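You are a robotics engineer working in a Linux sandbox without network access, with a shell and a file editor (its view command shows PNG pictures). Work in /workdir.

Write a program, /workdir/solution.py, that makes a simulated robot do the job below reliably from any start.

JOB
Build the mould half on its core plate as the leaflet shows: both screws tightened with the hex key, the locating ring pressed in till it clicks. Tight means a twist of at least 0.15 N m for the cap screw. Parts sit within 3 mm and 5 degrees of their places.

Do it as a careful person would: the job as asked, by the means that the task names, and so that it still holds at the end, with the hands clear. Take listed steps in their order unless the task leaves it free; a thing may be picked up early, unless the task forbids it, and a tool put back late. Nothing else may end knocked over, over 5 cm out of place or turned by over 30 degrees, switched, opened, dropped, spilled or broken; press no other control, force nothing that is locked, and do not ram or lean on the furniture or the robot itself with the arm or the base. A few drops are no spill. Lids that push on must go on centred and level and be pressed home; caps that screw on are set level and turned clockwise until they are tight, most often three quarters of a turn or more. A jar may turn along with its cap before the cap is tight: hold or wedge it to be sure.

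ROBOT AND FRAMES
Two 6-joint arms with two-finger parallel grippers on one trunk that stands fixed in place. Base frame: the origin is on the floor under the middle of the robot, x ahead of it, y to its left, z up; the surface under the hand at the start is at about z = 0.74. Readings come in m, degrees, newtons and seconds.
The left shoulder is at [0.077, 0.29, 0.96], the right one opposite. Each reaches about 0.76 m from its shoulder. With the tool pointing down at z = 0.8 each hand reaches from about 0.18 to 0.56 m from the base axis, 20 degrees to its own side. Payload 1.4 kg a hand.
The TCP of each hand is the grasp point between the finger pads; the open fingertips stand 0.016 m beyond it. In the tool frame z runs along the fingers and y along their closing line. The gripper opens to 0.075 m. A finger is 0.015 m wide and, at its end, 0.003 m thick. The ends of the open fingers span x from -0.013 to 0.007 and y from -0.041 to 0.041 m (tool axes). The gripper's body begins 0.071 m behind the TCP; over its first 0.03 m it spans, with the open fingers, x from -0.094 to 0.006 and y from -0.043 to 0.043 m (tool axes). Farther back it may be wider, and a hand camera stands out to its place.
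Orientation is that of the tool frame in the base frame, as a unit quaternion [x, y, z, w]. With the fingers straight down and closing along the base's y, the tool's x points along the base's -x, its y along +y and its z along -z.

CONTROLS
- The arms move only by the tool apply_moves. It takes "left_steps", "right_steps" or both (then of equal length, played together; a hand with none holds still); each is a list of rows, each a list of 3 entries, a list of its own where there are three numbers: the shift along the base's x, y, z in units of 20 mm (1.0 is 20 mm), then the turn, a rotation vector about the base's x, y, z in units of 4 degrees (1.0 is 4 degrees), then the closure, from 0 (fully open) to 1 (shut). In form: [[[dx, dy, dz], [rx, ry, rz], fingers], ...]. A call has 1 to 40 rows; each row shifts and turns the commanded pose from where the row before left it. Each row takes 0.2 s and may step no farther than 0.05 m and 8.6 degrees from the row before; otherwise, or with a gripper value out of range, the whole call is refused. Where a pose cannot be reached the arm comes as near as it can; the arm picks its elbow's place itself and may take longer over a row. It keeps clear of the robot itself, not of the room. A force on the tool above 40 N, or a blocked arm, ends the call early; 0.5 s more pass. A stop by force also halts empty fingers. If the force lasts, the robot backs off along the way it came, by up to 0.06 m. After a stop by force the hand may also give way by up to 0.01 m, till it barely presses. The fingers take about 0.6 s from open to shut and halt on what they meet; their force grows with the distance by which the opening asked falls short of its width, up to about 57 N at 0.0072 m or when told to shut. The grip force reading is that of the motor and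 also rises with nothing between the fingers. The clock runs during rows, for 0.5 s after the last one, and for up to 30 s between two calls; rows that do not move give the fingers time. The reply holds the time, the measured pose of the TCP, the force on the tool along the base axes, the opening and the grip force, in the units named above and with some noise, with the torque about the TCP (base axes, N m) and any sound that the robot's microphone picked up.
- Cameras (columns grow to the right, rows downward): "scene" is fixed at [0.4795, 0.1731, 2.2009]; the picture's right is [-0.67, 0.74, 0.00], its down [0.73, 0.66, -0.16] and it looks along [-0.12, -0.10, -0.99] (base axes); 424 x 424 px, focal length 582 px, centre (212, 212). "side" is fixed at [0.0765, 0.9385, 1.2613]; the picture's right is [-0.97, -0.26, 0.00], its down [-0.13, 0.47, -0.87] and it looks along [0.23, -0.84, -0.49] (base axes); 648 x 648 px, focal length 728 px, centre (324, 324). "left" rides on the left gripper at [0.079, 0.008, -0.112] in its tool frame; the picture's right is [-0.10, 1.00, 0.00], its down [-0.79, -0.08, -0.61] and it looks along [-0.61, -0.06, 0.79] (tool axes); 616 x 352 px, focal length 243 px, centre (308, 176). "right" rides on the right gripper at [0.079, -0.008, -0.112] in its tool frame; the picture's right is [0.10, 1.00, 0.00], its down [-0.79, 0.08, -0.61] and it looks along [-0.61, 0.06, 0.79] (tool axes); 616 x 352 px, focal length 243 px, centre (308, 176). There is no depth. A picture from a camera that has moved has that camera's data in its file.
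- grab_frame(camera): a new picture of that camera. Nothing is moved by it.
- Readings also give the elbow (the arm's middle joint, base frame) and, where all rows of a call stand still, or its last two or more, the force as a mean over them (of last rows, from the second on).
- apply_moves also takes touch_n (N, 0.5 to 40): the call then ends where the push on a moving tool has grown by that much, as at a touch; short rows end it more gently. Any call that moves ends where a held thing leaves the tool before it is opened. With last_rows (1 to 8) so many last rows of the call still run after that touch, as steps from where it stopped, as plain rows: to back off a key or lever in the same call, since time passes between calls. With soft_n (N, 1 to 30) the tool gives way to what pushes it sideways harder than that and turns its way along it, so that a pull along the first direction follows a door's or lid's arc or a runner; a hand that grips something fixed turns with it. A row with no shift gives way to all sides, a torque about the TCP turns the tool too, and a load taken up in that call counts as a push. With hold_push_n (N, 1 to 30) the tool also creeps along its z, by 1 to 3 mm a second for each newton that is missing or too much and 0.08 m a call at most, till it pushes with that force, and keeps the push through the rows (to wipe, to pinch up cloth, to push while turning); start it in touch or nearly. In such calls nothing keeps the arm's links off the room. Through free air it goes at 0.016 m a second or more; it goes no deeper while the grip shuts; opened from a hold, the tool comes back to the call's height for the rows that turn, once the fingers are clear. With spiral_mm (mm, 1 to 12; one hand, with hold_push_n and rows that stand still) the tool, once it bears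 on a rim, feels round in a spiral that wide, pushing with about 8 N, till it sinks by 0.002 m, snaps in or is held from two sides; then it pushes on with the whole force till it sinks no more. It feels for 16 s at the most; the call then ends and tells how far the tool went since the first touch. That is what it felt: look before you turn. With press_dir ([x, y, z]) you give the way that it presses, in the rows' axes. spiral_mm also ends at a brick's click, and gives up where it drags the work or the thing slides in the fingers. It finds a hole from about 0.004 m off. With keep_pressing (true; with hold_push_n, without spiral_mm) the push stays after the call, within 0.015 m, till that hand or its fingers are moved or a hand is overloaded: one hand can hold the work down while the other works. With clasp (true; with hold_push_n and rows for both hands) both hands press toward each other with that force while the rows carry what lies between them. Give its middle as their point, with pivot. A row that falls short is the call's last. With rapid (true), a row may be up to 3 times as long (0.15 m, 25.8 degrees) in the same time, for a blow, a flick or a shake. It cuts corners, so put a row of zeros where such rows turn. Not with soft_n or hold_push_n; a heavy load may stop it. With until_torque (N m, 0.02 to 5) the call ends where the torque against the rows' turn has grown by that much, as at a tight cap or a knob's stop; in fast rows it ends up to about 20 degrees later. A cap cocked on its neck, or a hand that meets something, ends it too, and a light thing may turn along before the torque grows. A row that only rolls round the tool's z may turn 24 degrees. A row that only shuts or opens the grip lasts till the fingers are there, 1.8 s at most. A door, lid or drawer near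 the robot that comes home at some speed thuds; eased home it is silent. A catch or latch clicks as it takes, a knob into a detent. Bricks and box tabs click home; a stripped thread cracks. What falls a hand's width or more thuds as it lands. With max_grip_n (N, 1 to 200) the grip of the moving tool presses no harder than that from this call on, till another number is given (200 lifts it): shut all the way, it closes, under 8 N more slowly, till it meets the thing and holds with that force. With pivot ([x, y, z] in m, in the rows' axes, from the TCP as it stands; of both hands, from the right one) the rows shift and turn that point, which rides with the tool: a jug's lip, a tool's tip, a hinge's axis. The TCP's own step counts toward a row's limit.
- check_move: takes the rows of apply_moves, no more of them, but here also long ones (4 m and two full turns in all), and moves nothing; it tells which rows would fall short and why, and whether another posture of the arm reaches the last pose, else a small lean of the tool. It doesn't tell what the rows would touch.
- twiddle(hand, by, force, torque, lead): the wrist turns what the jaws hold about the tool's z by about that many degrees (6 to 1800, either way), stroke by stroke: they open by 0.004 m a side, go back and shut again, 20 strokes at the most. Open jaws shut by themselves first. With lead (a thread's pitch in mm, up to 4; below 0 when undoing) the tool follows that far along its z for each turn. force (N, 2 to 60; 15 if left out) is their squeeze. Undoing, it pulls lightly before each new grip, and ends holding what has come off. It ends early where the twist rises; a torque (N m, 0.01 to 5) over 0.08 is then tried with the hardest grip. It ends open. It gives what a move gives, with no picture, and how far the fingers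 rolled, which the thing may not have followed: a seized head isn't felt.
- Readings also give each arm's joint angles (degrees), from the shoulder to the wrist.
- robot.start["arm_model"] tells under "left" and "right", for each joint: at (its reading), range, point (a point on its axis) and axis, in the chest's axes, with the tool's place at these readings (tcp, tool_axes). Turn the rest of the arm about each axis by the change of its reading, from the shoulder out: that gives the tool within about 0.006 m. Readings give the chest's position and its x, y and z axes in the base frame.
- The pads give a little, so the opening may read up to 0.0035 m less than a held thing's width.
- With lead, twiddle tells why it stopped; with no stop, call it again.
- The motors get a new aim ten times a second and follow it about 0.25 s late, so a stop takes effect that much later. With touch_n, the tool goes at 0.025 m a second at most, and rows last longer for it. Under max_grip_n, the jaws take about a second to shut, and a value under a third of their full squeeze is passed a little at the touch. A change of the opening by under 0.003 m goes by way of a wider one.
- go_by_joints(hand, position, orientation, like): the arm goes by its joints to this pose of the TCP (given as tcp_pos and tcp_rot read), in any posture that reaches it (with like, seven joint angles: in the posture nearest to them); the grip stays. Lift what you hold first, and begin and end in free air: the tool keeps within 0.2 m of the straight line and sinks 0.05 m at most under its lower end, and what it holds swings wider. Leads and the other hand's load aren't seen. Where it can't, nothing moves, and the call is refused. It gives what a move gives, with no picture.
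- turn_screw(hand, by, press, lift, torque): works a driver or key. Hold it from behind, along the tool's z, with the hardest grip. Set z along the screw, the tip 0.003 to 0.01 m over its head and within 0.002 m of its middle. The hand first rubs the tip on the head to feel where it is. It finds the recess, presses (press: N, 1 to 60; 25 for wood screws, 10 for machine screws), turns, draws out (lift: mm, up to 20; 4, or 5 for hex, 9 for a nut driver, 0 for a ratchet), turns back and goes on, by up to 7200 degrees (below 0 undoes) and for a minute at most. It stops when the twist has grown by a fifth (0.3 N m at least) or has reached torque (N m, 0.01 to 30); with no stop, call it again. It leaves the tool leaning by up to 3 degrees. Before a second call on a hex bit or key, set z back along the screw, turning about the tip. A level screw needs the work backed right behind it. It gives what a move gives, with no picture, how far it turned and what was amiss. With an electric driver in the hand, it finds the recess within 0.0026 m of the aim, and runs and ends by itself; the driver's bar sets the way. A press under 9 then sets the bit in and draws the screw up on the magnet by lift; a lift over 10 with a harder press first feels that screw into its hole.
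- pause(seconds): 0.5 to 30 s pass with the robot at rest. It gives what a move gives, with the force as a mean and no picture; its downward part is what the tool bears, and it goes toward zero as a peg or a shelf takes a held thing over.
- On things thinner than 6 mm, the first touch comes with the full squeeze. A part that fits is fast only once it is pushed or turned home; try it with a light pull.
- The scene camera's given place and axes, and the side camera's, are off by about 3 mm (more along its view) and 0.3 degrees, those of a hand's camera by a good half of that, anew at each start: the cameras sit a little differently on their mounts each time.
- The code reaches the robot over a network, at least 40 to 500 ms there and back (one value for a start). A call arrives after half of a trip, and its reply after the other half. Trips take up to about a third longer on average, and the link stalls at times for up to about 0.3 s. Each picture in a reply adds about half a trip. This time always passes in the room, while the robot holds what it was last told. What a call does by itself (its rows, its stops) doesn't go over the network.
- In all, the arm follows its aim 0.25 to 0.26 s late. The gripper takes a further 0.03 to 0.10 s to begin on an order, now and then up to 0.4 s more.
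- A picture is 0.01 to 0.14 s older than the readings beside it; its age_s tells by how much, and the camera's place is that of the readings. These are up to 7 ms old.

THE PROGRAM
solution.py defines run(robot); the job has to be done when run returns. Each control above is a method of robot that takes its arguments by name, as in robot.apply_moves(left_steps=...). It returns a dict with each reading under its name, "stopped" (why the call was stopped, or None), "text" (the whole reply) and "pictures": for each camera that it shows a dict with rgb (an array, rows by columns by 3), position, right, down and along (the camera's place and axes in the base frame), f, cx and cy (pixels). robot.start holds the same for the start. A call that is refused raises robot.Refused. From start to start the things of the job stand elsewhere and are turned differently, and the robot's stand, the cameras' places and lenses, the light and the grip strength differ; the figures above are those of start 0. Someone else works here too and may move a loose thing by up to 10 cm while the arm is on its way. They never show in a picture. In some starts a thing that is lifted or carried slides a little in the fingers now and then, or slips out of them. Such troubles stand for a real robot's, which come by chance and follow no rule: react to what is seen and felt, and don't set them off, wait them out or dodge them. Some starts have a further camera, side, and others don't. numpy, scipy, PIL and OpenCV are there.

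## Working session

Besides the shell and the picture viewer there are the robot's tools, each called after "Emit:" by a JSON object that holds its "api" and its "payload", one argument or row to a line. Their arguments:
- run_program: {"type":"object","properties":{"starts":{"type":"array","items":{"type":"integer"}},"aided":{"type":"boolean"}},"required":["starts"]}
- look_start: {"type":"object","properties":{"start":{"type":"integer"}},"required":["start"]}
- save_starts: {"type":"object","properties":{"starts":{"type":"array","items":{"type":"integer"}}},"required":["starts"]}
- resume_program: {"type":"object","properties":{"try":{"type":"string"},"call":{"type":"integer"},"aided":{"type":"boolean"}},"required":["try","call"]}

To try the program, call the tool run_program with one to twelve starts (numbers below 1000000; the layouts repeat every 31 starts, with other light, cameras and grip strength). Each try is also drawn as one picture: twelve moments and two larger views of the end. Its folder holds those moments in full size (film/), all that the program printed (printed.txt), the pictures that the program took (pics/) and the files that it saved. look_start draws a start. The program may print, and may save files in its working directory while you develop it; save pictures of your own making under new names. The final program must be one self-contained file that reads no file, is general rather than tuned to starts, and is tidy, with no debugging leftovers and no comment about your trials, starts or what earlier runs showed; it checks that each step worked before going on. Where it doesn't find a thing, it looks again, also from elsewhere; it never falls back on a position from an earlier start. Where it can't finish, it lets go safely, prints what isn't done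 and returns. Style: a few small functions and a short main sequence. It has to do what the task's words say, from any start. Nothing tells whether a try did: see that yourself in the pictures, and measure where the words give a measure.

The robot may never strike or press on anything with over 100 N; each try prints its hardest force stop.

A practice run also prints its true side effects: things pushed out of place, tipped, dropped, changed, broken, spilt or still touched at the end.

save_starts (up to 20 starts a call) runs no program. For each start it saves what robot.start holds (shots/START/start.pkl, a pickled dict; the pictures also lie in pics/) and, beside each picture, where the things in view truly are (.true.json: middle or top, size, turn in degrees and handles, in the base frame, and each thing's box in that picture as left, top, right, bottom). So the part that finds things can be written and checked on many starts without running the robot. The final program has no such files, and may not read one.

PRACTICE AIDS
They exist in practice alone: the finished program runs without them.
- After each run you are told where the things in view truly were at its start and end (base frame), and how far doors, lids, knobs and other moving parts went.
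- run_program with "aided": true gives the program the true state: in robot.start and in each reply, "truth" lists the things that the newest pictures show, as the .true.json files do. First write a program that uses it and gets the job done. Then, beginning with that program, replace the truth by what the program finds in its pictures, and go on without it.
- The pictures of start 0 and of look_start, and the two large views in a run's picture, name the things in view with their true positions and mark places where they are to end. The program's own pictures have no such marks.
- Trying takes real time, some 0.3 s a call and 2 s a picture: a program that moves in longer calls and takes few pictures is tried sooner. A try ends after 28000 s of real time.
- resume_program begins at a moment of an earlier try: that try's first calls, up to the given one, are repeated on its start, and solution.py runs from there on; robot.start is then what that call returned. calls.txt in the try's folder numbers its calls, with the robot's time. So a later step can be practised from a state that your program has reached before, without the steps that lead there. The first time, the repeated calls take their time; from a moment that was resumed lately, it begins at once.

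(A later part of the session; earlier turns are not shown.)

```bash
cd /workdir && for s in 17 22 5 4; do echo "# $s"; awk '/STEP 21/{f=1} f' runs/010_start$s/out.txt | tr -d '[],' | awk '/plan|stroke|STOP|HEARD|jolt|touch|press /{gsub(/  +/," "); if(n++<22) printf "\n%s", substr($0,1,150)} /screw at/{printf "\n%s z%.1f:",$1,$6; k=1} k&&/down/{printf " D(%.1f %.1f %.1f)",$3,$4,$5} k&&/wiggled/{printf " W(%.1f %.1f %.1f)",$3,$4,$5;k=0} /turned/{printf " %.0f",$6}' | head -40; done
```

```text
# 17

727 plan hex key right tilt 38 x 0 w 68 price 19.5 take 3.2 use 13.8 
736 stroke 16.292585996115136 10 135
744 z23.3: D(0.9 1.3 4.4) W(1.6 0.0 4.5) 4 5 -4 -5 -6 -3
762 z23.6: D(1.0 0.1 4.1) W(1.2 0.2 4.2) 4 4 -3 -4 -5 -1
776 z24.0: D(0.8 0.3 4.0) W(1.3 -0.1 4.1) 4 4 -2 -4 -6 -1
792 z24.1: D(1.0 0.7 3.6) W(1.1 -0.1 3.5) 3 4 3 3 3 4
808 z24.3: D(-0.5 1.0 2.2) W(0.1 -0.5 1.7) 2 -1 -2 -2 -2 -1
824 z24.1: D(-0.3 0.3 1.4) W(-0.4 -0.1 1.2) -2 -2 -2 -2 -2 -2
836 z23.9: D(-0.8 1.5 1.2) W(-0.4 0.5 1.0) -2 -2 -2 -2 -3 -2
848 z23.6: D(0.5 -0.0 2.6) W(0.8 -0.0 2.5) 3 2 2 3 3 3
860 z23.6: D(-0.2 0.4 2.9) W(0.0 -0.3 2.6) 3 3 3 2 2 3
876 z23.7: D(1.4 0.1 2.3) W(1.6 -0.4 2.2) 2 2 2 2 2 2
896 plan hex key right tilt 45 x 0 w 68 price 28.5 take 3.7 use 12.4 
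907 stroke 24.77794139128733 355 75
915 z24.0: D(1.3 1.1 4.6) W(2.5 0.9 4.4) 4 4 4 5
925 z24.2: D(1.6 2.4 4.4) W(1.7 0.5 4.0) 4 4 4 4
937 z24.3: D(0.8 1.9 4.3) W(0.9 0.2 4.2) 4 4 3 5
949 z24.2: D(2.7 2.6 4.4) W(3.2 1.4 4.2) 4 4 4 4
965 z24.5: D(1.9 1.3 4.0) W(1.7 1.2 3.9) 3 3 4 5
979 z24.6: D(2.9 1.9 3.7) W(2.4 2.2 3.6) 3 3 3 4
991 z24.9: D(2.2 3.0 3.2) W(1.7 1.9 3.5) 3 3 3 4
1005 z25.2: D(1.9 2.3 3.1) W(0.8 0.9 2.9) 3 3 2 4
1015 z25.5: D(0.3 2.4 2.8) W(1.1 2.4 3.1) 2 2 2 3
1031 z25.9: D(2.5 2.8 2.2) W(3.2 2.7 2.2) 2 2 2 2
1052 plan locating ring left tilt 30 x 0 w 36 price 2.2 take 0.9 use 1.0 
1080 jolt locating ring -0.08 0.09 3.5 0.07 2.7 -0. 0.6995453981629172 0.852425464890995
1087 HEARD snap
1089 touch -1.62 -0.16 -1.84 -0.08 -0.09 -0.06
1090 press 4 -0.02 -1.54 2.44 -0.11 -0.19 0.05 1.6 -0.3 4.0
1091 press 8 -0.62 -1.94 1.49 -0.01 0.03 0.15 -4.6 2.8 7.0
1092 press 12 -0.02 -0.71 0.99 0.08 -0.01 0.03 -1.5 1.0 11.2
1093 press 16 -0.53 -1.21 0.38 0.08 -0.01 0.03 -0.2 1.0 16.4
1094 press 20 -0.93 -0.8 -0.22 0.07 -0.01 0.03 -2.0 1.1 19.4
1095 press 24 -1.32 -1.09 -0.85 0.23 0.06 0.12 -2.5 2.8 23.3
1096 press 28 -3.37 0.63 -5.88 0.36 1.11 -0.08 -3.2 1.6 26.3
1097 press 32 -3.46 1.25 -7.8 0.39 1.22 -0.08 -0.9 2.0 30.2
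1109 touch -0.48 0.56 -1.92 -0.07 -0.25 -0.04
1110 press 4 -0.13 0.38 2.27 0.04 -0.29 -0.05 1.4 -0.4 5.4
1111 press 8 -0.13 0.78 1.47 -0.07 -0.25 -0.04 -1.6 0.4 7.7
# 22

579 plan hex key right tilt 10 x 0 w 15 price 9.4 take 0.9 use 8.4 
588 stroke 8.545909141089917 115 195
596 z23.4: D(0.1 -0.0 3.5) W(1.1 0.3 4.1) 4 3 4 3 3 3 3 3
612 z23.2: D(-0.3 -0.7 2.0) W(-0.2 -0.6 1.9) 2 -2 -1 -2 -2 -2 -2 -2
632 z23.2: D(-0.5 -0.5 1.8) W(-0.5 0.1 1.4) -2 -2 -2 -2 -2 -2 -2 -2
646 z23.1: D(-0.0 -0.4 0.6) W(-0.3 -0.2 -1.2) -2 -3 -3 -3 -3 -3 -3 -3
660 z22.9: D(0.0 -0.7 0.4) W(0.7 -0.7 -1.4) -3 -3 -3 -3 -3 -4 -3 -3
676 z22.5: D(0.3 -0.6 0.4) W(0.2 0.1 -1.7) -3 -3 -3 -3 -3 -4 -4 -3
692 z22.2: D(-0.4 -0.6 1.9) W(0.4 -0.2 1.8) -3 -3 -3 -3 -3 -4 -4 -3
708 z22.2: D(1.1 -0.3 -0.4) W(1.6 -0.0 -2.2) -4 -4 -4 -4 -4 -5 -4 -3
730 z22.8: D(-0.6 -2.7 1.0) W(0.7 -0.8 0.0) -1 -1 -4 -4 -4 -4 -4 -3
750 z23.3: D(-0.1 -2.4 0.6) W(2.4 0.3 -1.4) -2 -2 -4 -4 -4 -4 -4 -4
777 jolt hex key -0.51 0.13 12.69 0.29 -2.88 -0.51 0.6290726573641041 0.7714418491234503
777 plan hex key right tilt 10 x 0 w 15 price 10.1 take 0.9 use 9.2 
786 jolt hex key -3.2 1.83 -4.33 1.75 2.27 0.28 0.543418441436968 0.677228813461585
786 stroke 9.213054025806859 135 195
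791 z23.2: D(-1.2 0.2 11.7) W(-0.7 0.9 12.4) 11 11 11 11 10 11 11 11
813 z23.1: D(-0.3 -2.2 11.2) W(0.1 -1.4 11.6) 11 11 10 10 10 10 10 10
835 z23.1: D(-0.2 3.0 10.1) W(-0.5 2.6 10.6) 9 9 10 9 9 9 9 10
857 z23.0: D(0.3 1.8 9.8) W(0.0 1.6 10.1) 10 9 9 9 9 9 9 9
873 z22.8: D(1.5 -0.6 9.2) W(1.5 -0.5 10.1) 9 9 8 8 8 8 8 8
893 z22.9: D(-0.3 0.2 8.7) W(0.1 0.2 9.1) 8 8 8 8 8 8 8 8
909 z22.6: D(-0.0 -0.2 8.5) W(0.5 -0.0 9.0) 8 8 8 7 7 7 7 8
925 z22.4: D(0.9 -1.4 8.3) W(1.3 0.4 8.9) 8 8 7 7 7 7 7 7
943 z22.4: D(-0.3 -0.8 7.8) W(1.0 0.6 7.7) 7 7 7 7 7 7 6 7
957 z22.2: D(-0.3 -0.5 7.1) W(-0.5 1.1 7.3) 7 6 6 6 6 6 6 7# 5

486 plan hex key right tilt 52 x 0 w 15 price 17.4 take 2.3 use 12.3 
495 stroke 15.144586728247663 110 135
503 z22.4: D(1.0 -0.2 5.5) W(-0.2 0.6 5.5) 6 0 -1 -7 -8 -6
515 z22.9: D(1.8 -1.5 5.7) W(0.2 -1.2 5.1) 5 -9 -9 -8 -9 -7
535 z22.7: D(-1.1 -0.7 1.0) W(-1.5 -0.7 0.4) 1 0 -0 0 -0 1
551 z22.6: D(1.1 -0.9 4.9) W(0.5 -1.0 4.8) 5 4 1 -0 -3 -1
563 z22.9: D(1.1 0.1 3.5) W(0.8 0.2 3.4) 1 -1 -1 -1 -1 0
575 jolt hex key -0.98 0.01 -0.61 0.07 0.59 -0.14 0.5239426142142755 0.6450073344926982
583 z22.9: D(0.2 -0.2 2.8) W(0.1 -0.1 2.8) -1 -1 -2 -1 -2 -1
599 z22.9: D(0.9 0.0 2.3) W(0.5 -0.4 2.1) -1 -2 -2 -2 -2 -1
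619 z23.0: D(0.7 -0.2 2.6) W(1.2 -0.6 1.1) -2 -2 -2 -2 -3 -1
639 z23.0: D(0.4 -0.4 2.4) W(-0.0 0.1 2.4) 2 2 2 2 2 3
657 z23.2: D(0.5 1.5 2.2) W(0.7 0.5 2.1) 2 2 2 2 2 3
683 plan hex key right tilt 10 x 0 w 15 price 10.4 take 0.3 use 10.1 
694 stroke 10.092515239278725 130 195
698 jolt hex key 0.2 0.08 10.22 0.05 0.46 0.08 0.44746154628254914 0.5781567557789713
700 z23.1: D(0.5 -0.1 8.6) W(0.3 0.1 8.7) 8 8 8 8 8 8 7 8
722 z22.8: D(0.8 0.1 10.9) W(0.9 0.1 11.4) 7 7 7 7 7 6 7 7
740 jolt hex key -0.55 0.45 -10.01 -0.65 0.77 0.03 0.5381057284149933 0.6427677285037716
744 z22.7: D(0.6 0.7 0.9) W(1.2 0.8 0.9) -3 -3 -3 -3 -3 -3 -3 -3
758 z22.5: D(-0.4 -0.3 4.6) W(-0.1 -0.0 4.7) 4 4 4 4 4 4 4 4
772 jolt hex key -0.3 0.14 -4.42 -0. -0.22 0.24 0.47346512916888794 0.5920791169902198
774 z22.4: D(0.1 0.7 0.3) W(-0.3 1.1 0.3) 0 0 -1 -5 -5 -5 -5 -3
794 z22.7: D(0.0 -0.3 3.0) W(0.3 0.3 3.1) 3 3 3 3 3 2 3 3
812 z22.8: D(-0.1 -1.7 2.3) W(0.5 -0.7 2.4) 2 2 2 2 2 2 2 2
826 z22.8: D(0.8 0.1 1.8) W(-0.1 0.2 1.7) 2 1 2 2 2 2 1 2
846 z22.9: D(0.7 -0.4 0.9) W(0.5 -0.1 1.0) 1 1 1 1 0 -4 -4 -1
868 z23.4: D(0.2 0.6 0.2) W(0.1 0.7 0.1) 0 0 -4 -4 -5 -5 -5 -4
897 jolt hex key 0.06 -0.84 0.52 0.3 -0.95 -0.02 0.42962553118803853 0.5435062383095204# 4

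569 plan hex key right tilt 38 x 0 w 15 price 26.0 take 4.2 use 12.4 
580 stroke 21.81365275243732 85 75
586 z23.4: D(1.4 -1.0 4.4) W(1.1 -1.2 4.4) 4 4 4 5
598 z23.5: D(2.5 -2.0 4.1) W(1.3 -1.1 4.2) 4 -1 -7 -3
608 z23.1: D(3.2 -3.2 4.6) W(1.9 -1.9 4.7) 4 4 -9 -6
618 z23.0: D(3.2 -3.0 4.9) W(2.8 -2.5 4.8) 5 -3 -4 -2
632 z23.3: D(3.1 -2.5 4.6) W(2.0 -1.6 4.4) 4 4 4 5
642 z23.4: D(2.7 -2.3 4.5) W(1.7 -2.5 4.4) 4 4 4 5
656 z24.0: D(3.9 -3.0 4.0) W(0.6 -1.4 3.6) 4 3 3 5
670 z24.9: D(0.8 0.2 2.2) W(0.6 0.3 2.1) 1 -2 -2 -1
686 z25.7: D(1.4 -0.2 0.9) W(1.0 -0.1 0.1) -2 -3 -3 -2
704 z26.4: D(1.7 -0.7 0.6) W(2.0 0.2 -1.2) -3 -4 -4 -2
```

```bash
cd /workdir; ls; wc -l src/*; cat src/a_geometry.py
```

```text
ba.py
bak
build.py
cal0.py
corefits.pkl
dev.py
dims.py
ed.py
ev.sh
exlib.py
exlib2.py
kin0.py
ld.py
lg.sh
lib.py
mont.py
o1
pics
rp.py
runs
sh.py
shots
smoke.py
solution.py
src
start0
stats.py
t1.py
t10.py
t11.py
t12.py
t13.py
t14.py
t2.py
t3.py
t4.py
t5.py
t6.py
t7.py
t8.py
t9.py
tops.py
tw.py
v
views.pkl
views2.pkl
vis0.py
x_a.py
x_main.py
x_survey.py
x_touch.py
  219 src/a_geometry.py
  153 src/b_vision.py
  223 src/c_belief.py
   94 src/d_find.py
   86 src/e_terrain.py
  136 src/f_arm.py
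  188 src/g_world.py
   75 src/h_plan.py
  187 src/i_handle.py
   65 src/j_screw.py
   91 src/k_main.py
 1517 total
"""Builds the mould half on its core plate.

One filter keeps the places of all things and the errors of both arms, from edges
in the pictures. Lengths are in mm, angles in degrees, poses are 4 x 4 matrices.
"""
import collections
import functools
import itertools

import cv2
import numpy as np
from numpy.linalg import inv, norm
from scipy.ndimage import map_coordinates
from scipy.spatial import ConvexHull
from scipy.spatial.transform import Rotation

X, Y, Z = range(3)
BOTH = (1, -1)
RAD = np.pi / 180
TABLE = 740.0
RANDOM = np.random.default_rng(0)


class Trouble(Exception):
    """A step did not work."""


class Stopped(Trouble):
    """A move ended early."""


# ---------------------------------------------------------------- poses

def shift(x=0.0, y=0.0, z=0.0):
    pose = np.zeros(np.broadcast(x, y, z).shape + (4, 4)) + np.eye(4)
    pose[..., X, 3], pose[..., Y, 3], pose[..., Z, 3] = x, y, z
    return pose


def turn(axis, degrees):
    angle = np.radians(degrees)
    pose = np.zeros(angle.shape + (4, 4)) + np.eye(4)
    i, j = (axis + 1) % 3, (axis + 2) % 3
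    pose[..., i, i] = pose[..., j, j] = np.cos(angle)
    pose[..., j, i], pose[..., i, j] = np.sin(angle), -np.sin(angle)
    return pose


def twist(step):
    """The pose for a shift and a rotation vector."""
    step = np.asarray(step, float)
    pose = shift(*step[..., :3].T)
    pose[..., :3, :3] = Rotation.from_rotvec(step[..., 3:] * RAD).as_matrix()
    return pose


def gap(start, end):
    """The shift and rotation vector that lead from one pose to another, in the first one's axes."""
    step = inv(start) @ end
    return np.concatenate([step[..., :3, 3], Rotation.from_matrix(step[..., :3, :3]).as_rotvec() / RAD], -1)


def adjoint(pose):
    """Carries small twists from a pose's own axes into its parent's."""
    x, y, z = pose[:3, 3] * RAD
    matrix = np.zeros((6, 6))
    matrix[:3, :3] = matrix[3:, 3:] = pose[:3, :3]
    matrix[:3, 3:] = [[0, -z, y], [z, 0, -x], [-y, x, 0]] @ pose[:3, :3]
    return matrix


def rotate(pose, vectors):
    return vectors @ pose[..., :3, :3].swapaxes(-1, -2)


def carry(pose, points):
    return rotate(pose, points) + pose[..., None, :3, 3]


# ---------------------------------------------------------------- shapes
# An edge point is a row: place, direction, and the radius of the rod whose outline it is.

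def line(start, end, radius=0.0):
    way = np.subtract(end, start, dtype=float)
    count = max(1, round(norm(way)))
    places = start + np.outer((np.arange(count) + 0.5) / count, way)
    return np.c_[places, np.tile([*way / norm(way), radius], (count, 1))]


def circle(x, y, z, radius, count=None):
    angle = np.linspace(0, 2 * np.pi, count or round(6.3 * radius), endpoint=False)
    cos, sin, zero = np.cos(angle), np.sin(angle), 0 * angle
    return np.c_[x + radius * cos, y + radius * sin, z + zero, -sin, cos, zero, zero]


def holes(spots, z, radius):
    return [circle(x, y, z, radius) for x, y in spots]


def box(length, width, low, high, x=0.0, y=0.0):
    """A solid: its corners and its edges."""
    corners = np.array([(x + i * length / 2, y + j * width / 2, z) for i in BOTH for j in BOTH for z in (low, high)])
    return corners, [line(a, b) for a, b in itertools.combinations(corners, 2) if np.sum(a != b) == 1]


def rod(radius, low, high, x=0.0, y=0.0):
    corners = np.vstack([circle(x, y, z, radius, 12)[:, :3] for z in (low, high)])
    sides = [line((x, y, low), (x, y, high), side * radius) for side in BOTH]
    return corners, sides + [circle(x, y, z, radius) for z in (low, high)]


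class Shape:
    """Convex solids with further edges drawn on them; the origin is the middle of the foot."""

    def __init__(self, solids, marks=()):
        self.solids = [np.array(corners, float) for corners, _ in solids]
        self.corners = np.vstack(self.solids)
        self.size, self.top = np.ptp(self.corners, axis=0), self.corners[:, Z].max()
        edges = [edge for _, some in solids for edge in some] + list(marks)
        self.edges = np.random.default_rng(0).permutation(np.vstack(edges))
        self.body = RANDOM.dirichlet(np.full(len(self.solids[0]), 2 / len(self.solids[0])), 150) @ self.solids[0]
        self.body[::2, Z] = self.solids[0][:, Z].max()
        planes = [np.unique(ConvexHull(c).equations.round(4), axis=0) for c in self.solids]
        self.planes = np.stack([np.resize(p, (max(map(len, planes)), 4)) for p in planes], 1).astype('f4')

    def hides(self, eye, points, margin):
        """Which points this shape, grown by a margin, hides from an eye (all in its own axes)."""
        slope = self.planes[..., :3] @ (points - eye).T.astype('f4') + 1e-9
        reach = (margin - self.planes @ np.r_[eye, 1]).astype('f4')[..., None] / slope
        enters, leaves = np.where(slope < 0, reach, 0).max(0), np.where(slope > 0, reach, 1).min(0)
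        return (enters < leaves).any(0)

    def facing(self, eye, count):
        """Of so many edge points, those that the shape turns to an eye."""
        edges = self.edges[:count].copy()
        aside = np.cross(edges[:, 3:6], edges[:, :3] - eye)
        room = (aside ** 2).sum(1) - edges[:, 6] ** 2
        edges[:, :3] += aside * (edges[:, 6] / np.sqrt(np.maximum(room, 1)))[:, None]
        return edges[(room > edges[:, 6] ** 2) & ~self.hides(eye, edges[:, :3], -0.1)]


CENTRE = [(0, 0)]
CAVITIES = [(17 * i, 16 * j) for i in BOTH for j in BOTH]
GUIDES = [(46 * i, 0) for i in BOTH]
PILLARS = [(74 * i, 18 * j) for i in BOTH for j in BOTH]
THREADS = [(74 * i, 0) for i in BOTH]


def leaflet_shape():
    """A sheet with a printed grid; it leans back along x from its lower edge."""
    def spot(up, across, back=0):
        return up * 0.5 + back, 210 - across, up * 0.866 + 2
    steps = np.linspace(0, 304, 12)
    strips = [([spot(up, across, back) for up in pair for across in (0, 420) for back in (0, 0.1)], [])
              for pair in zip(steps, steps[1:])]
    rows = [line(spot(up, 0), spot(up, 420)) for up in (0, 98, 187, 273, 304)]
    sides = [line(spot(0, across), spot(304, across)) for across in (0, 420)]
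    columns = [line(spot(98, across), spot(273, across)) for across in (88, 168, 249, 330)]
    return Shape(strips, rows + 2 * sides + columns)


# hue: the middle of a coloured thing's hues; seats: where it goes on the core plate; gates: the heights over
# its seat at which it enters its first and its last hole; falls: how it may lie after a fall.
Kind = collections.namedtuple('Kind', 'shape hue pinches seats gates falls', defaults=(None, (), (), (), ()))
# Where the fingers may take a thing: its width there, the height of their tips, the tool's yaw and tilts.
STEEP, SIDEWAYS = (0, -12, 10, 20, 30, 38, 45, 52, 58), (70, 85, 100)
Pinch = collections.namedtuple('Pinch', 'width height yaw offsets tilts', defaults=(0, (0,), STEEP + SIDEWAYS))


def seats(spots, z):
    return [shift(x, y, z) for x, y in spots]


def plate(length, height, marks, hue, level, gate):
    pinch = Pinch(56, 1.2, 0, (0, 12, -12, 25, -25, 40, -40), STEEP)
    return Kind(Shape([box(length, 56, 0, height)], marks), hue, [pinch], seats(CENTRE, level), (gate, gate))


def bolt(head, shank, neck, top, hue, places, gates):
    lying = turn(Y, 90 - (head - shank) / neck / RAD)
    return Kind(Shape([rod(head, neck, top), rod(shank, 2, neck)]), hue, [Pinch(12, top - 11, 0, (0, -2))],
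                places, gates, [lying])


KINDS = {
    'leaflet': Kind(leaflet_shape()),
    'core plate': Kind(Shape([box(180, 90, 0, 24)] + [rod(3.9, 24, 83.5, *s) for s in GUIDES]
                             + [rod(3.9, 24, 93.5, *s) for s in PILLARS],
                             holes(CAVITIES, 24, 11.2) + holes(CENTRE, 24, 3) + holes(THREADS, 24, 3.6))),
    'rack': Kind(Shape([box(210, 80, 0, 36, 90, 24)])),
    'clamp plate': plate(180, 12, holes(PILLARS + THREADS, 12, 4.6) + holes(CENTRE, 12, 19.1), None, 86, 8),
    'pin retainer': plate(116, 12, holes(GUIDES, 12, 4) + holes(CAVITIES + CENTRE, 12, 6.2), 2, 60, 24),
    'ejector plate': plate(116, 9, holes(GUIDES, 9, 4.1), 222, 72, 12),
    'support plate': plate(116, 10, holes(GUIDES, 10, 4) + holes(CAVITIES + CENTRE, 10, 3.15), None, 24, 60),
    'spacer block': Kind(Shape([box(24, 56, 0, 62)], holes([(0, -18), (0, 0), (0, 18)], 62, 4.1)), None,
                         [Pinch(56, 44), Pinch(24, 48, 90)], seats(THREADS, 24), (70, 70), [turn(Y, 90), turn(X, 90)]),
    'locating ring': Kind(Shape([rod(18, 0, 11)], holes(CENTRE, 11, 8.4)), 42, [Pinch(36, 3)], seats(CENTRE, 93), (5, 5)),
    'core insert': Kind(Shape([rod(10.8, 15.3, 22.6), rod(8.6, 0, 15.3)], holes(CENTRE, 22.6, 3.8)), 22,
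                        [Pinch(22, 13), Pinch(18, -2, 0, (0,), (120, 130, 140, 160, 180))], seats(CAVITIES, 1), (23, 15.5),
                        [turn(Y, 82), turn(Y, 180)]),
    'return spring': Kind(Shape([rod(9.6, 0, 26)], holes(CENTRE, 26, 4.6) + holes(CENTRE, 0, 4.6)), 45,
                          [Pinch(19, 10)], seats(GUIDES, 34), (50, 50), [turn(Y, 90)]),
    'sprue puller': bolt(5.7, 2.85, 51, 57, 44, seats(CENTRE, 15), (57, 19)),
    'ejector pin': bolt(5.6, 2.85, 63, 69, None, seats(CAVITIES, 3), (69, 21)),
    'cap screw': bolt(6, 3.55, 81.6, 88.8, None, seats(THREADS, 22), (76, 64)),
    'hex key': Kind(Shape([box(68, 14, 72, 87), rod(3, 1, 72)]), 18, [Pinch(15, 69), Pinch(68, 73, 90, (0, -2))],
                    (), (30, 30), [turn(X, 87)]),
}
RACK_PLACES = {'ejector pin': seats([(0, 0), (45, 0), (90, 0), (135, 0)], 6), 'sprue puller': seats([(180, 0)], 6),
               'cap screw': seats([(22.5, 48), (67.5, 48)], 6), 'hex key': seats([(140, 48)], 6)}


def joined(items):
    """One shape from several with their poses."""
    return Shape([(carry(pose, corners), []) for shape, pose in items for corners in shape.solids],
                 [np.c_[carry(pose, shape.edges[:, :3]), rotate(pose, shape.edges[:, 3:6]), shape.edges[:, 6]]
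                  for shape, pose in items])
```

```bash
cd /workdir; cat src/b_vision.py src/c_belief.py
```

```text
# ---------------------------------------------------------------- pictures

class Picture:
    """A camera's picture. Pixels are complex numbers; poses are given in the camera's axes."""

    def __init__(self, data):
        self.rgb = np.asarray(data['rgb'])
        self.focal, self.centre = data['f'], complex(data['cx'] - 0.5, data['cy'] - 0.5)
        self.told = shift(*np.multiply(data['position'], 1000))
        axes = np.transpose([data['right'], data['down'], data['along']])
        self.told[:3, :3] = Rotation.from_matrix(axes).as_matrix()
        image = cv2.GaussianBlur(self.rgb.astype('f4'), (0, 0), 0.5)
        self.slopes = [cv2.Scharr(image, -1, 1 - i, i, scale=1 / 32) for i in (0, 1)]
        across, down = self.slopes
        xx, yy, xy = (cv2.transform(p, np.ones((1, 3))) for p in (across * across, down * down, across * down))
        self.tensor = cv2.merge([xx - yy, 2 * xy, xx + yy])
        self.grain = 3 + 4 * float(np.quantile(self.tensor[::4, ::4, 2], 0.4))
        self.white = np.full(3, 150.0)
        self.fields, self.blockers, self.unexplained = {}, [], np.ones(self.rgb.shape[:2], 'u1')

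    def pixels(self, points):
        return self.centre + (points[..., X] + 1j * points[..., Y]) * (self.focal / np.maximum(points[..., Z], 1))

    def inside(self, pixels, border=3):
        rows, columns = self.rgb.shape[:2]
        return (abs(pixels.real - columns / 2) < columns / 2 - border) & (abs(pixels.imag - rows / 2) < rows / 2 - border)

    def trace(self, pose, edges):
        """The pixels of edge points, and their ways in pixels per mm."""
        points = carry(pose, edges[:, :3])
        pixels = self.pixels(points)
        return pixels, self.pixels(points + rotate(pose, edges[:, 3:6])) - pixels

    def field(self, blur):
        """Each pixel's doubled edge direction, long on clear edges that stand out from those around."""
        if blur not in self.fields:
            tensor = cv2.GaussianBlur(self.tensor, (0, 0), blur)
            field = tensor[..., :2] / -(tensor[..., 2:] + self.grain / blur)
            self.fields[blur] = (field - 0.7 * cv2.blur(field, (17, 17))) * self.unexplained[..., None]
        return self.fields[blur]

    def cover(self, shape, pose):
        """Leaves what a known shape covers out of further searches."""
        for corners in shape.solids:
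            points = carry(pose, corners)
            if points[:, Z].max() > 30:
                pixels = self.pixels(np.maximum(points, (-np.inf, -np.inf, 10)))
                cv2.fillConvexPoly(self.unexplained, cv2.convexHull(np.c_[pixels.real, pixels.imag].round().astype('i4')), 0)
        for field in self.fields.values():
            field[self.unexplained == 0] = 0

    def colours(self, points, skip=None):
        """The colours at those of the points that are in view."""
        pixels = self.pixels(points[self.unblocked(points, skip)]).round()
        return self.rgb[pixels.imag.astype(int), pixels.real.astype(int)].astype('f4')

    def agreement(self, poses, edges, blur):
        """How well the picture's edges run along the given ones, for each pose."""
        scores = []
        for some in np.array_split(poses.astype('f4'), 1 + len(poses) * len(edges) // 30000):
            pixels, ways = self.trace(some, edges.astype('f4'))
            seen = sample(self.field(blur), pixels, cv2.INTER_NEAREST).view('c8')[..., 0]
            scores.append((seen * ways.conj() / (ways + 1e-9)).real.mean(-1))
        return np.concatenate(scores)

    def unblocked(self, points, skip=None):
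        """Which points are in view, hidden by nothing that is known."""
        pixels = self.pixels(points)
        free = self.inside(pixels) & (points[:, Z] > 20)
        for owner, shape, back, margin, frame in self.blockers:
            near = free & (pixels.real > frame[0]) & (pixels.real < frame[1])
            near &= (pixels.imag > frame[2]) & (pixels.imag < frame[3])
            if owner is not skip and near.any():
                free[near] = ~shape.hides(back[:3, 3], carry(back, points[near]), margin)
        return free

    def block(self, owner, shape, pose, margin):
        pixels = self.pixels(carry(pose, shape.corners))
        frame = pixels.real.min() - 9, pixels.real.max() + 9, pixels.imag.min() - 9, pixels.imag.max() + 9
        self.blockers.append((owner, shape, inv(pose), margin, frame))

    def outline(self, shape, pose, skip=None, count=900):
        """The visible edge points of a shape, and their share of those that face the camera."""
        edges = shape.facing(inv(pose)[:3, 3], count)
        free = self.unblocked(carry(pose, edges[:, :3]), skip)
        return edges[free], free.sum() / max(len(free), 1)

    def nearest_edges(self, pixels, normals, reach):
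        """How far along each normal an edge lies, and how clear it is (0 to 1)."""
        steps = np.arange(-reach - 0.5, reach + 0.6, 0.5)
        across, down = (sample(s, pixels[:, None] + normals[:, None] * steps, cv2.INTER_CUBIC) for s in self.slopes)
        cos, sin = normals.real[:, None, None].astype('f4'), normals.imag[:, None, None].astype('f4')
        steep, askew = (np.sqrt(np.einsum('ijk,ijk->ij', s, s)) for s in (across * cos + down * sin, down * cos - across * sin))
        before, here, after = steep[:, :-2], steep[:, 1:-1], steep[:, 2:]
        peaks = (here >= before) & (here > after) & (here > 1.8 * askew[:, 1:-1])
        best = np.arange(len(pixels)), (peaks * np.sqrt(here) * np.exp(-(steps[1:-1] / reach) ** 2)).argmax(1)
        before, here, after, found = before[best], here[best], after[best], peaks[best]
        between = found * 0.25 * (before - after) / np.minimum(before - 2 * here + after, -1e-6)
        return steps[best[1] + 1] + between, found * here ** 2 / (here ** 2 + self.grain)

    def leverage(self, pose, edges):
        """Edge pixels, normals, pixels per mm along them, and how a twist moves them along the normals."""
        pixels, ways = self.trace(pose, edges)
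        normals = 1j * ways / (abs(ways) + 1e-9)
        outward = ((pixels - self.centre) * normals.conj()).real / self.focal
        depth = carry(pose, edges[:, :3])[:, Z:]
        pull = (np.c_[normals.real, normals.imag, -outward] * self.focal / depth) @ pose[:3, :3]
        return pixels, normals, abs(ways), np.c_[pull, np.cross(edges[:, :3], pull) * RAD]

    def search(self, pose, edges, spread):
        """The twist, among those likely under a covariance, that best lays the edges on the picture's."""
        root = np.linalg.cholesky(spread)
        doubt = np.quantile(norm(self.leverage(pose, edges)[3] @ root, axis=1), 0.8)
        best, scale = np.zeros((1, 6)), 1.5
        while doubt * scale > 1.2:
            count = int(np.clip(8 * (doubt * scale) ** 2, 120, 2500))
            tries = np.r_[best, np.resize(best, (count, 6)) + scale * RANDOM.normal(size=(count, 6)) @ root.T]
            score = self.agreement(pose @ twist(tries), edges, 2.0 if doubt * scale > 6 else 1.0)
            score -= 0.002 * ((tries @ inv(root).T) ** 2).sum(1)
            best, scale = tries[np.argsort(-score)[:max(3, count // 60)]], scale * 0.55
        return best[0]

    def match(self, shape, pose, spread, skip=None):
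        """Fits a shape near a pose of a given covariance; None if too little of it is in view."""
        edges, share = self.outline(shape, pose, skip)
        if len(edges) < 25:
            return None
        step, prior = self.search(pose, edges[:130], spread), inv(spread)
        if norm(step) > 3:
            edges, share = self.outline(shape, pose @ twist(step), skip)
            if len(edges) < 25:
                return None
        for reach in (3.5, 2.5, 1.5, 1.5):
            pixels, normals, length, lever = self.leverage(pose @ twist(step), edges)
            offsets, clear = self.nearest_edges(pixels, normals, reach)
            change = np.zeros(6)
            for _ in range(3):
                miss = offsets - lever @ change
                weight = 1.5 * clear * np.minimum(length, 1.5) / (1 + (3 * miss / reach) ** 2) ** 2
                gain = lever.T * weight @ lever
                change = np.linalg.solve(gain + prior, lever.T @ (weight * offsets) - prior @ step)
            step = step + change
        support = np.average(clear * (abs(miss) < 0.8), weights=length)
        return Match(step, gain, support, share, step @ prior @ step)


def sample(image, pixels, method):
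    return cv2.remap(image, pixels.real.astype('f4'), pixels.imag.astype('f4'), method)


Match = collections.namedtuple('Match', 'step gain support share surprise')


# ---------------------------------------------------------------- what is believed

class Belief:
    """The joint covariance of all unknowns."""

    def __init__(self):
        self.unknowns, self.cov = [], np.zeros((0, 0))

    def correct(self, jacobian, spread, step, gain):
        link = self.cov @ jacobian.T @ inv(spread)
        self.cov -= link @ (spread - inv(inv(spread) + gain)) @ link.T
        self.cov = (self.cov + self.cov.T) / 2
        steps = (link @ step).reshape(-1, 6)
        for unknown, numbers, pose in zip(self.unknowns, steps, twist(steps)):
            unknown.nudge(numbers, pose)


class Unknown:
    """Six estimated numbers."""

    def __init__(self, belief, sigma, value=0.0):
        self.belief, self.value = belief, np.zeros(6) + value
        self.slots = slice(len(belief.cov), len(belief.cov) + 6)
        belief.unknowns.append(self)
        belief.cov = np.pad(belief.cov, (0, 6))
        self.doubt(sigma)

    def doubt(self, sigma, keep=1.0):
        """Keeps so much of what is known and adds new uncertainty."""
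        cov, keep = self.belief.cov, np.ones(6) * keep
        self.value *= keep
        cov[self.slots] *= keep[:, None]
        cov[:, self.slots] *= keep
        cov[self.slots, self.slots] += np.diag(np.square(sigma))

    def nudge(self, numbers, _):
        self.value += numbers


class Frame(Unknown):
    """An estimated pose, relative to a parent or to the robot's base frame."""

    def __init__(self, belief, sigma, local, parent=None):
        super().__init__(belief, sigma)
        self.local, self.parent = local, parent

    def nudge(self, _, pose):
        self.local = self.local @ pose

    @property
    def pose(self):
        return self.parent.pose @ self.local if self.parent else self.local

    def jacobian(self):
        matrix = self.parent.jacobian() if self.parent else np.zeros((6, len(self.belief.cov)))
        matrix[:, self.slots] = adjoint(self.pose)
        return matrix

    def relative_to(self, other):
        """How the unknowns move this frame, in its own axes, against another one."""
        return adjoint(inv(self.pose)) @ (self.jacobian() - (other.jacobian() if other else 0))

    def attach(self, parent):
        """Gives it another parent, where it is."""
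        matrix, cov = self.relative_to(parent), self.belief.cov
        cov[self.slots] = matrix @ cov
        cov[:, self.slots] = cov @ matrix.T
        self.local, self.parent = inv(parent.pose) @ self.pose if parent else self.pose, parent

    def rebase(self, axes):
        """Gives it other axes, where it is."""
        matrix, cov = adjoint(inv(axes)), self.belief.cov
        cov[self.slots] = matrix @ cov[self.slots]
        cov[:, self.slots] = cov[:, self.slots] @ matrix.T
        self.local = self.local @ axes

    def loosen(self, sigma, about):
        """Allows that it has shifted along and turned about some axes of its own."""
        self.rebase(about)
        self.doubt(sigma)
        self.rebase(inv(about))

    def put(self, parent, local, sigma):
        self.parent, self.local = parent, local
        self.doubt(sigma, keep=0)


class Thing(Frame):
    """A thing of the job."""

    def __init__(self, belief, name, kind):
        super().__init__(belief, np.ones(6), np.eye(4))
        self.name, self.kind, self.shape = name, kind, kind.shape
        self.lost, self.fallen, self.fitted = True, False, False
        self.seen = self.match = self.jolt = None
        self.round = abs(self.shape.size[X] - self.shape.size[Y]) < 0.1
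        self.symmetries = turn(Z, np.arange(0, 360, 15 if self.round else 180))

    @property
    def known(self):
        return not self.lost and getattr(self.parent, 'known', True)

    @property
    def upright(self):
        return self.pose[Z, Z] > 0.9

    def rests(self):
        """The ways in which it may lie on a level at the origin."""
        poses = [np.eye(4), *(self.kind.falls if self.fallen else ())]
        return [shift(z=-carry(pose, self.shape.corners)[:, Z].min()) @ pose for pose in poses[self.name in RACK_PLACES:]]


# ---------------------------------------------------------------- the arms' geometry

JOINT_AXES = Z, Y, Y, Y, X, Z
JOINT_STEPS = shift(), shift(20), shift(z=264), shift(-60, 0, 245), shift(z=74), shift()
JOINT_LOW, JOINT_HIGH = np.array([-125, -60, 14, -88, -88, -118]), np.array([125, 118, 170, 88, 88, 118])
WRIST_TO_TCP = shift(44.3, 0, 166.2)
OPENING = 75.0


def links(joints):
    """The poses of the six joints and of the tool, from the shoulder."""
    poses = [np.eye(4)]
    for axis, step, angle in zip(JOINT_AXES, JOINT_STEPS, np.moveaxis(joints, -1, 0)):
        poses.append(poses[-1] @ step @ turn(axis, angle))
    return poses[1:] + [poses[-1] @ WRIST_TO_TCP]


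def solve(pose):
    """The joint angles for tool poses given from the shoulder."""
    x, y, z = np.moveaxis((pose @ inv(WRIST_TO_TCP))[..., :3, 3], -1, 0)
    swing = np.arctan2(y, x)
    axes = turn(Z, -swing / RAD) @ pose
    pitch = np.arctan2(axes[..., X, Z], axes[..., Z, Z]) % (2 * np.pi)
    out, up = np.hypot(x, y) - 74 * np.sin(pitch) - 20, z - 74 * np.cos(pitch)
    upper, lower = 264, np.hypot(245, 60)
    bend = np.arccos(np.clip((out ** 2 + up ** 2 - upper ** 2 - lower ** 2) / (2 * upper * lower), -1, 1))
    lean = np.arctan2(out, up) - np.arctan2(lower * np.sin(bend), upper + lower * np.cos(bend))
    elbow = bend + np.arctan2(60, 245)
    wrist = -np.arcsin(np.clip(axes[..., Y, Z], -1, 1)), np.arctan2(axes[..., Y, X], axes[..., Y, Y])
    return np.stack([swing, lean, elbow, pitch - lean - elbow, *wrist], -1) / RAD


def screws(poses):
    """The twist that a degree of each joint gives."""
    return np.transpose([adjoint(pose)[:, 3 + axis] for pose, axis in zip(poses, JOINT_AXES)])


def weight_torques(joints):
    """The torques of the arm's own weight, in N m."""
    poses = np.array(links(joints)[:6])
    places = poses[:, :3, 3]
    middles = (places + np.r_[places[1:], carry(poses[5], np.array([[0, 0, 140]]))]) / 2
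    masses = np.array([0, 1.5, 1.0, 0.47, 0.4, 0.7])
    moments = np.cross([masses[i:] @ (middles[i:] - places[i]) for i in range(6)], [0, 0, -9.81e-3])
    return (moments * poses[range(6), :3, JOINT_AXES]).sum(1)


@functools.lru_cache(maxsize=None)
def gripper_shape(opening):
    """The fingers and the gripper's body in tool axes, with the edges that the hand's camera sees."""
    profile = [(16, -4, 2.7), (13.5, -8, 3.2), (4, -16, 5), (-8, -24, 7.7), (-25, -36, 13.8), (-55, -68, 25.5)]
    solids, marks = [], []
    for side in BOTH:
        rings = [[(x, side * (opening / 2 + y), z) for x, y in ((back, 0), (back, thick), (6, thick), (6, 0))]
                 for z, back, thick in profile]
        solids += [(np.vstack(rings[:4]), []), (np.vstack(rings[3:]), [])]
        marks += [line(a[2], b[2]) for a, b in zip(rings, rings[1:])]
        rear = [(x, side * (opening / 2 + y), z) for x, y, z in FINGER_REAR]
        marks += [line(a, b) for a, b in zip(rear, rear[1:])]
    solids += [(box(100, max(opening + 52, 90), -101, -55, -44)[0], [])]
    return Shape(solids, marks)


FINGER_REAR = [(0, 0.6, 19), (-8, 1.2, 19), (-18, 2.3, 17), (-40, 2.3, -18)]


class Tool:
    """Where a gripper truly is: the joint readings with their estimated errors."""
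    PLAY = np.array([0.11, 0.03, 0.03, 0.06, 0.06, 0.06])

    def __init__(self, belief, side):
        self.shoulder = shift(60, 300 * side, 960)
        self.base = Frame(belief, (2.5, 2.5, 2.5, 0.7, 0.7, 0.1), self.shoulder)
        self.offset = Unknown(belief, (1.2, 0.9, 0.9, 2.2, 2.2, 3))
        self.sag = Unknown(belief, (0.001, 0.03, 0.04, 0.15, 0.2, 0.2), (0, 0.04, 0.09, 0.35, 0.5, 0.3))
        self.play = Unknown(belief, self.PLAY)
        self.joints = self.torques = np.zeros(6)
        self.known = None, None

    def read(self, joints):
        keep = 0.9 * np.exp(-abs(joints - self.joints) / (0.5, 8, 8, 8, 2, 2))
        self.play.doubt(self.PLAY * np.sqrt(1 - keep ** 2), keep)
        self.joints, self.torques = joints, weight_torques(joints)

    def links(self):
        joints = self.joints + self.offset.value + self.sag.value * self.torques + self.play.value
        if not np.array_equal(joints, self.known[0]):
            self.known = joints, np.array(links(joints))
        return self.base.pose @ self.known[1]

    @property
    def pose(self):
        return self.links()[-1]

    def jacobian(self):
        matrix, twists = self.base.jacobian(), screws(self.links())
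        matrix[:, self.offset.slots] = matrix[:, self.play.slots] = twists
        matrix[:, self.sag.slots] = twists * self.torques
        return matrix

    def errors(self, joints):
        return self.offset.value + self.sag.value * weight_torques(joints) + self.play.value

    def pose_at(self, joints):
        return self.base.pose @ links(joints + self.errors(joints))[-1]

    def joints_for(self, poses):
        """The joint readings at which the tool truly has these poses, which lie near each other."""
        joints = solve(inv(self.base.pose) @ poses)
        return joints - self.errors(np.median(joints.reshape(-1, 6), 0) - self.offset.value)
```

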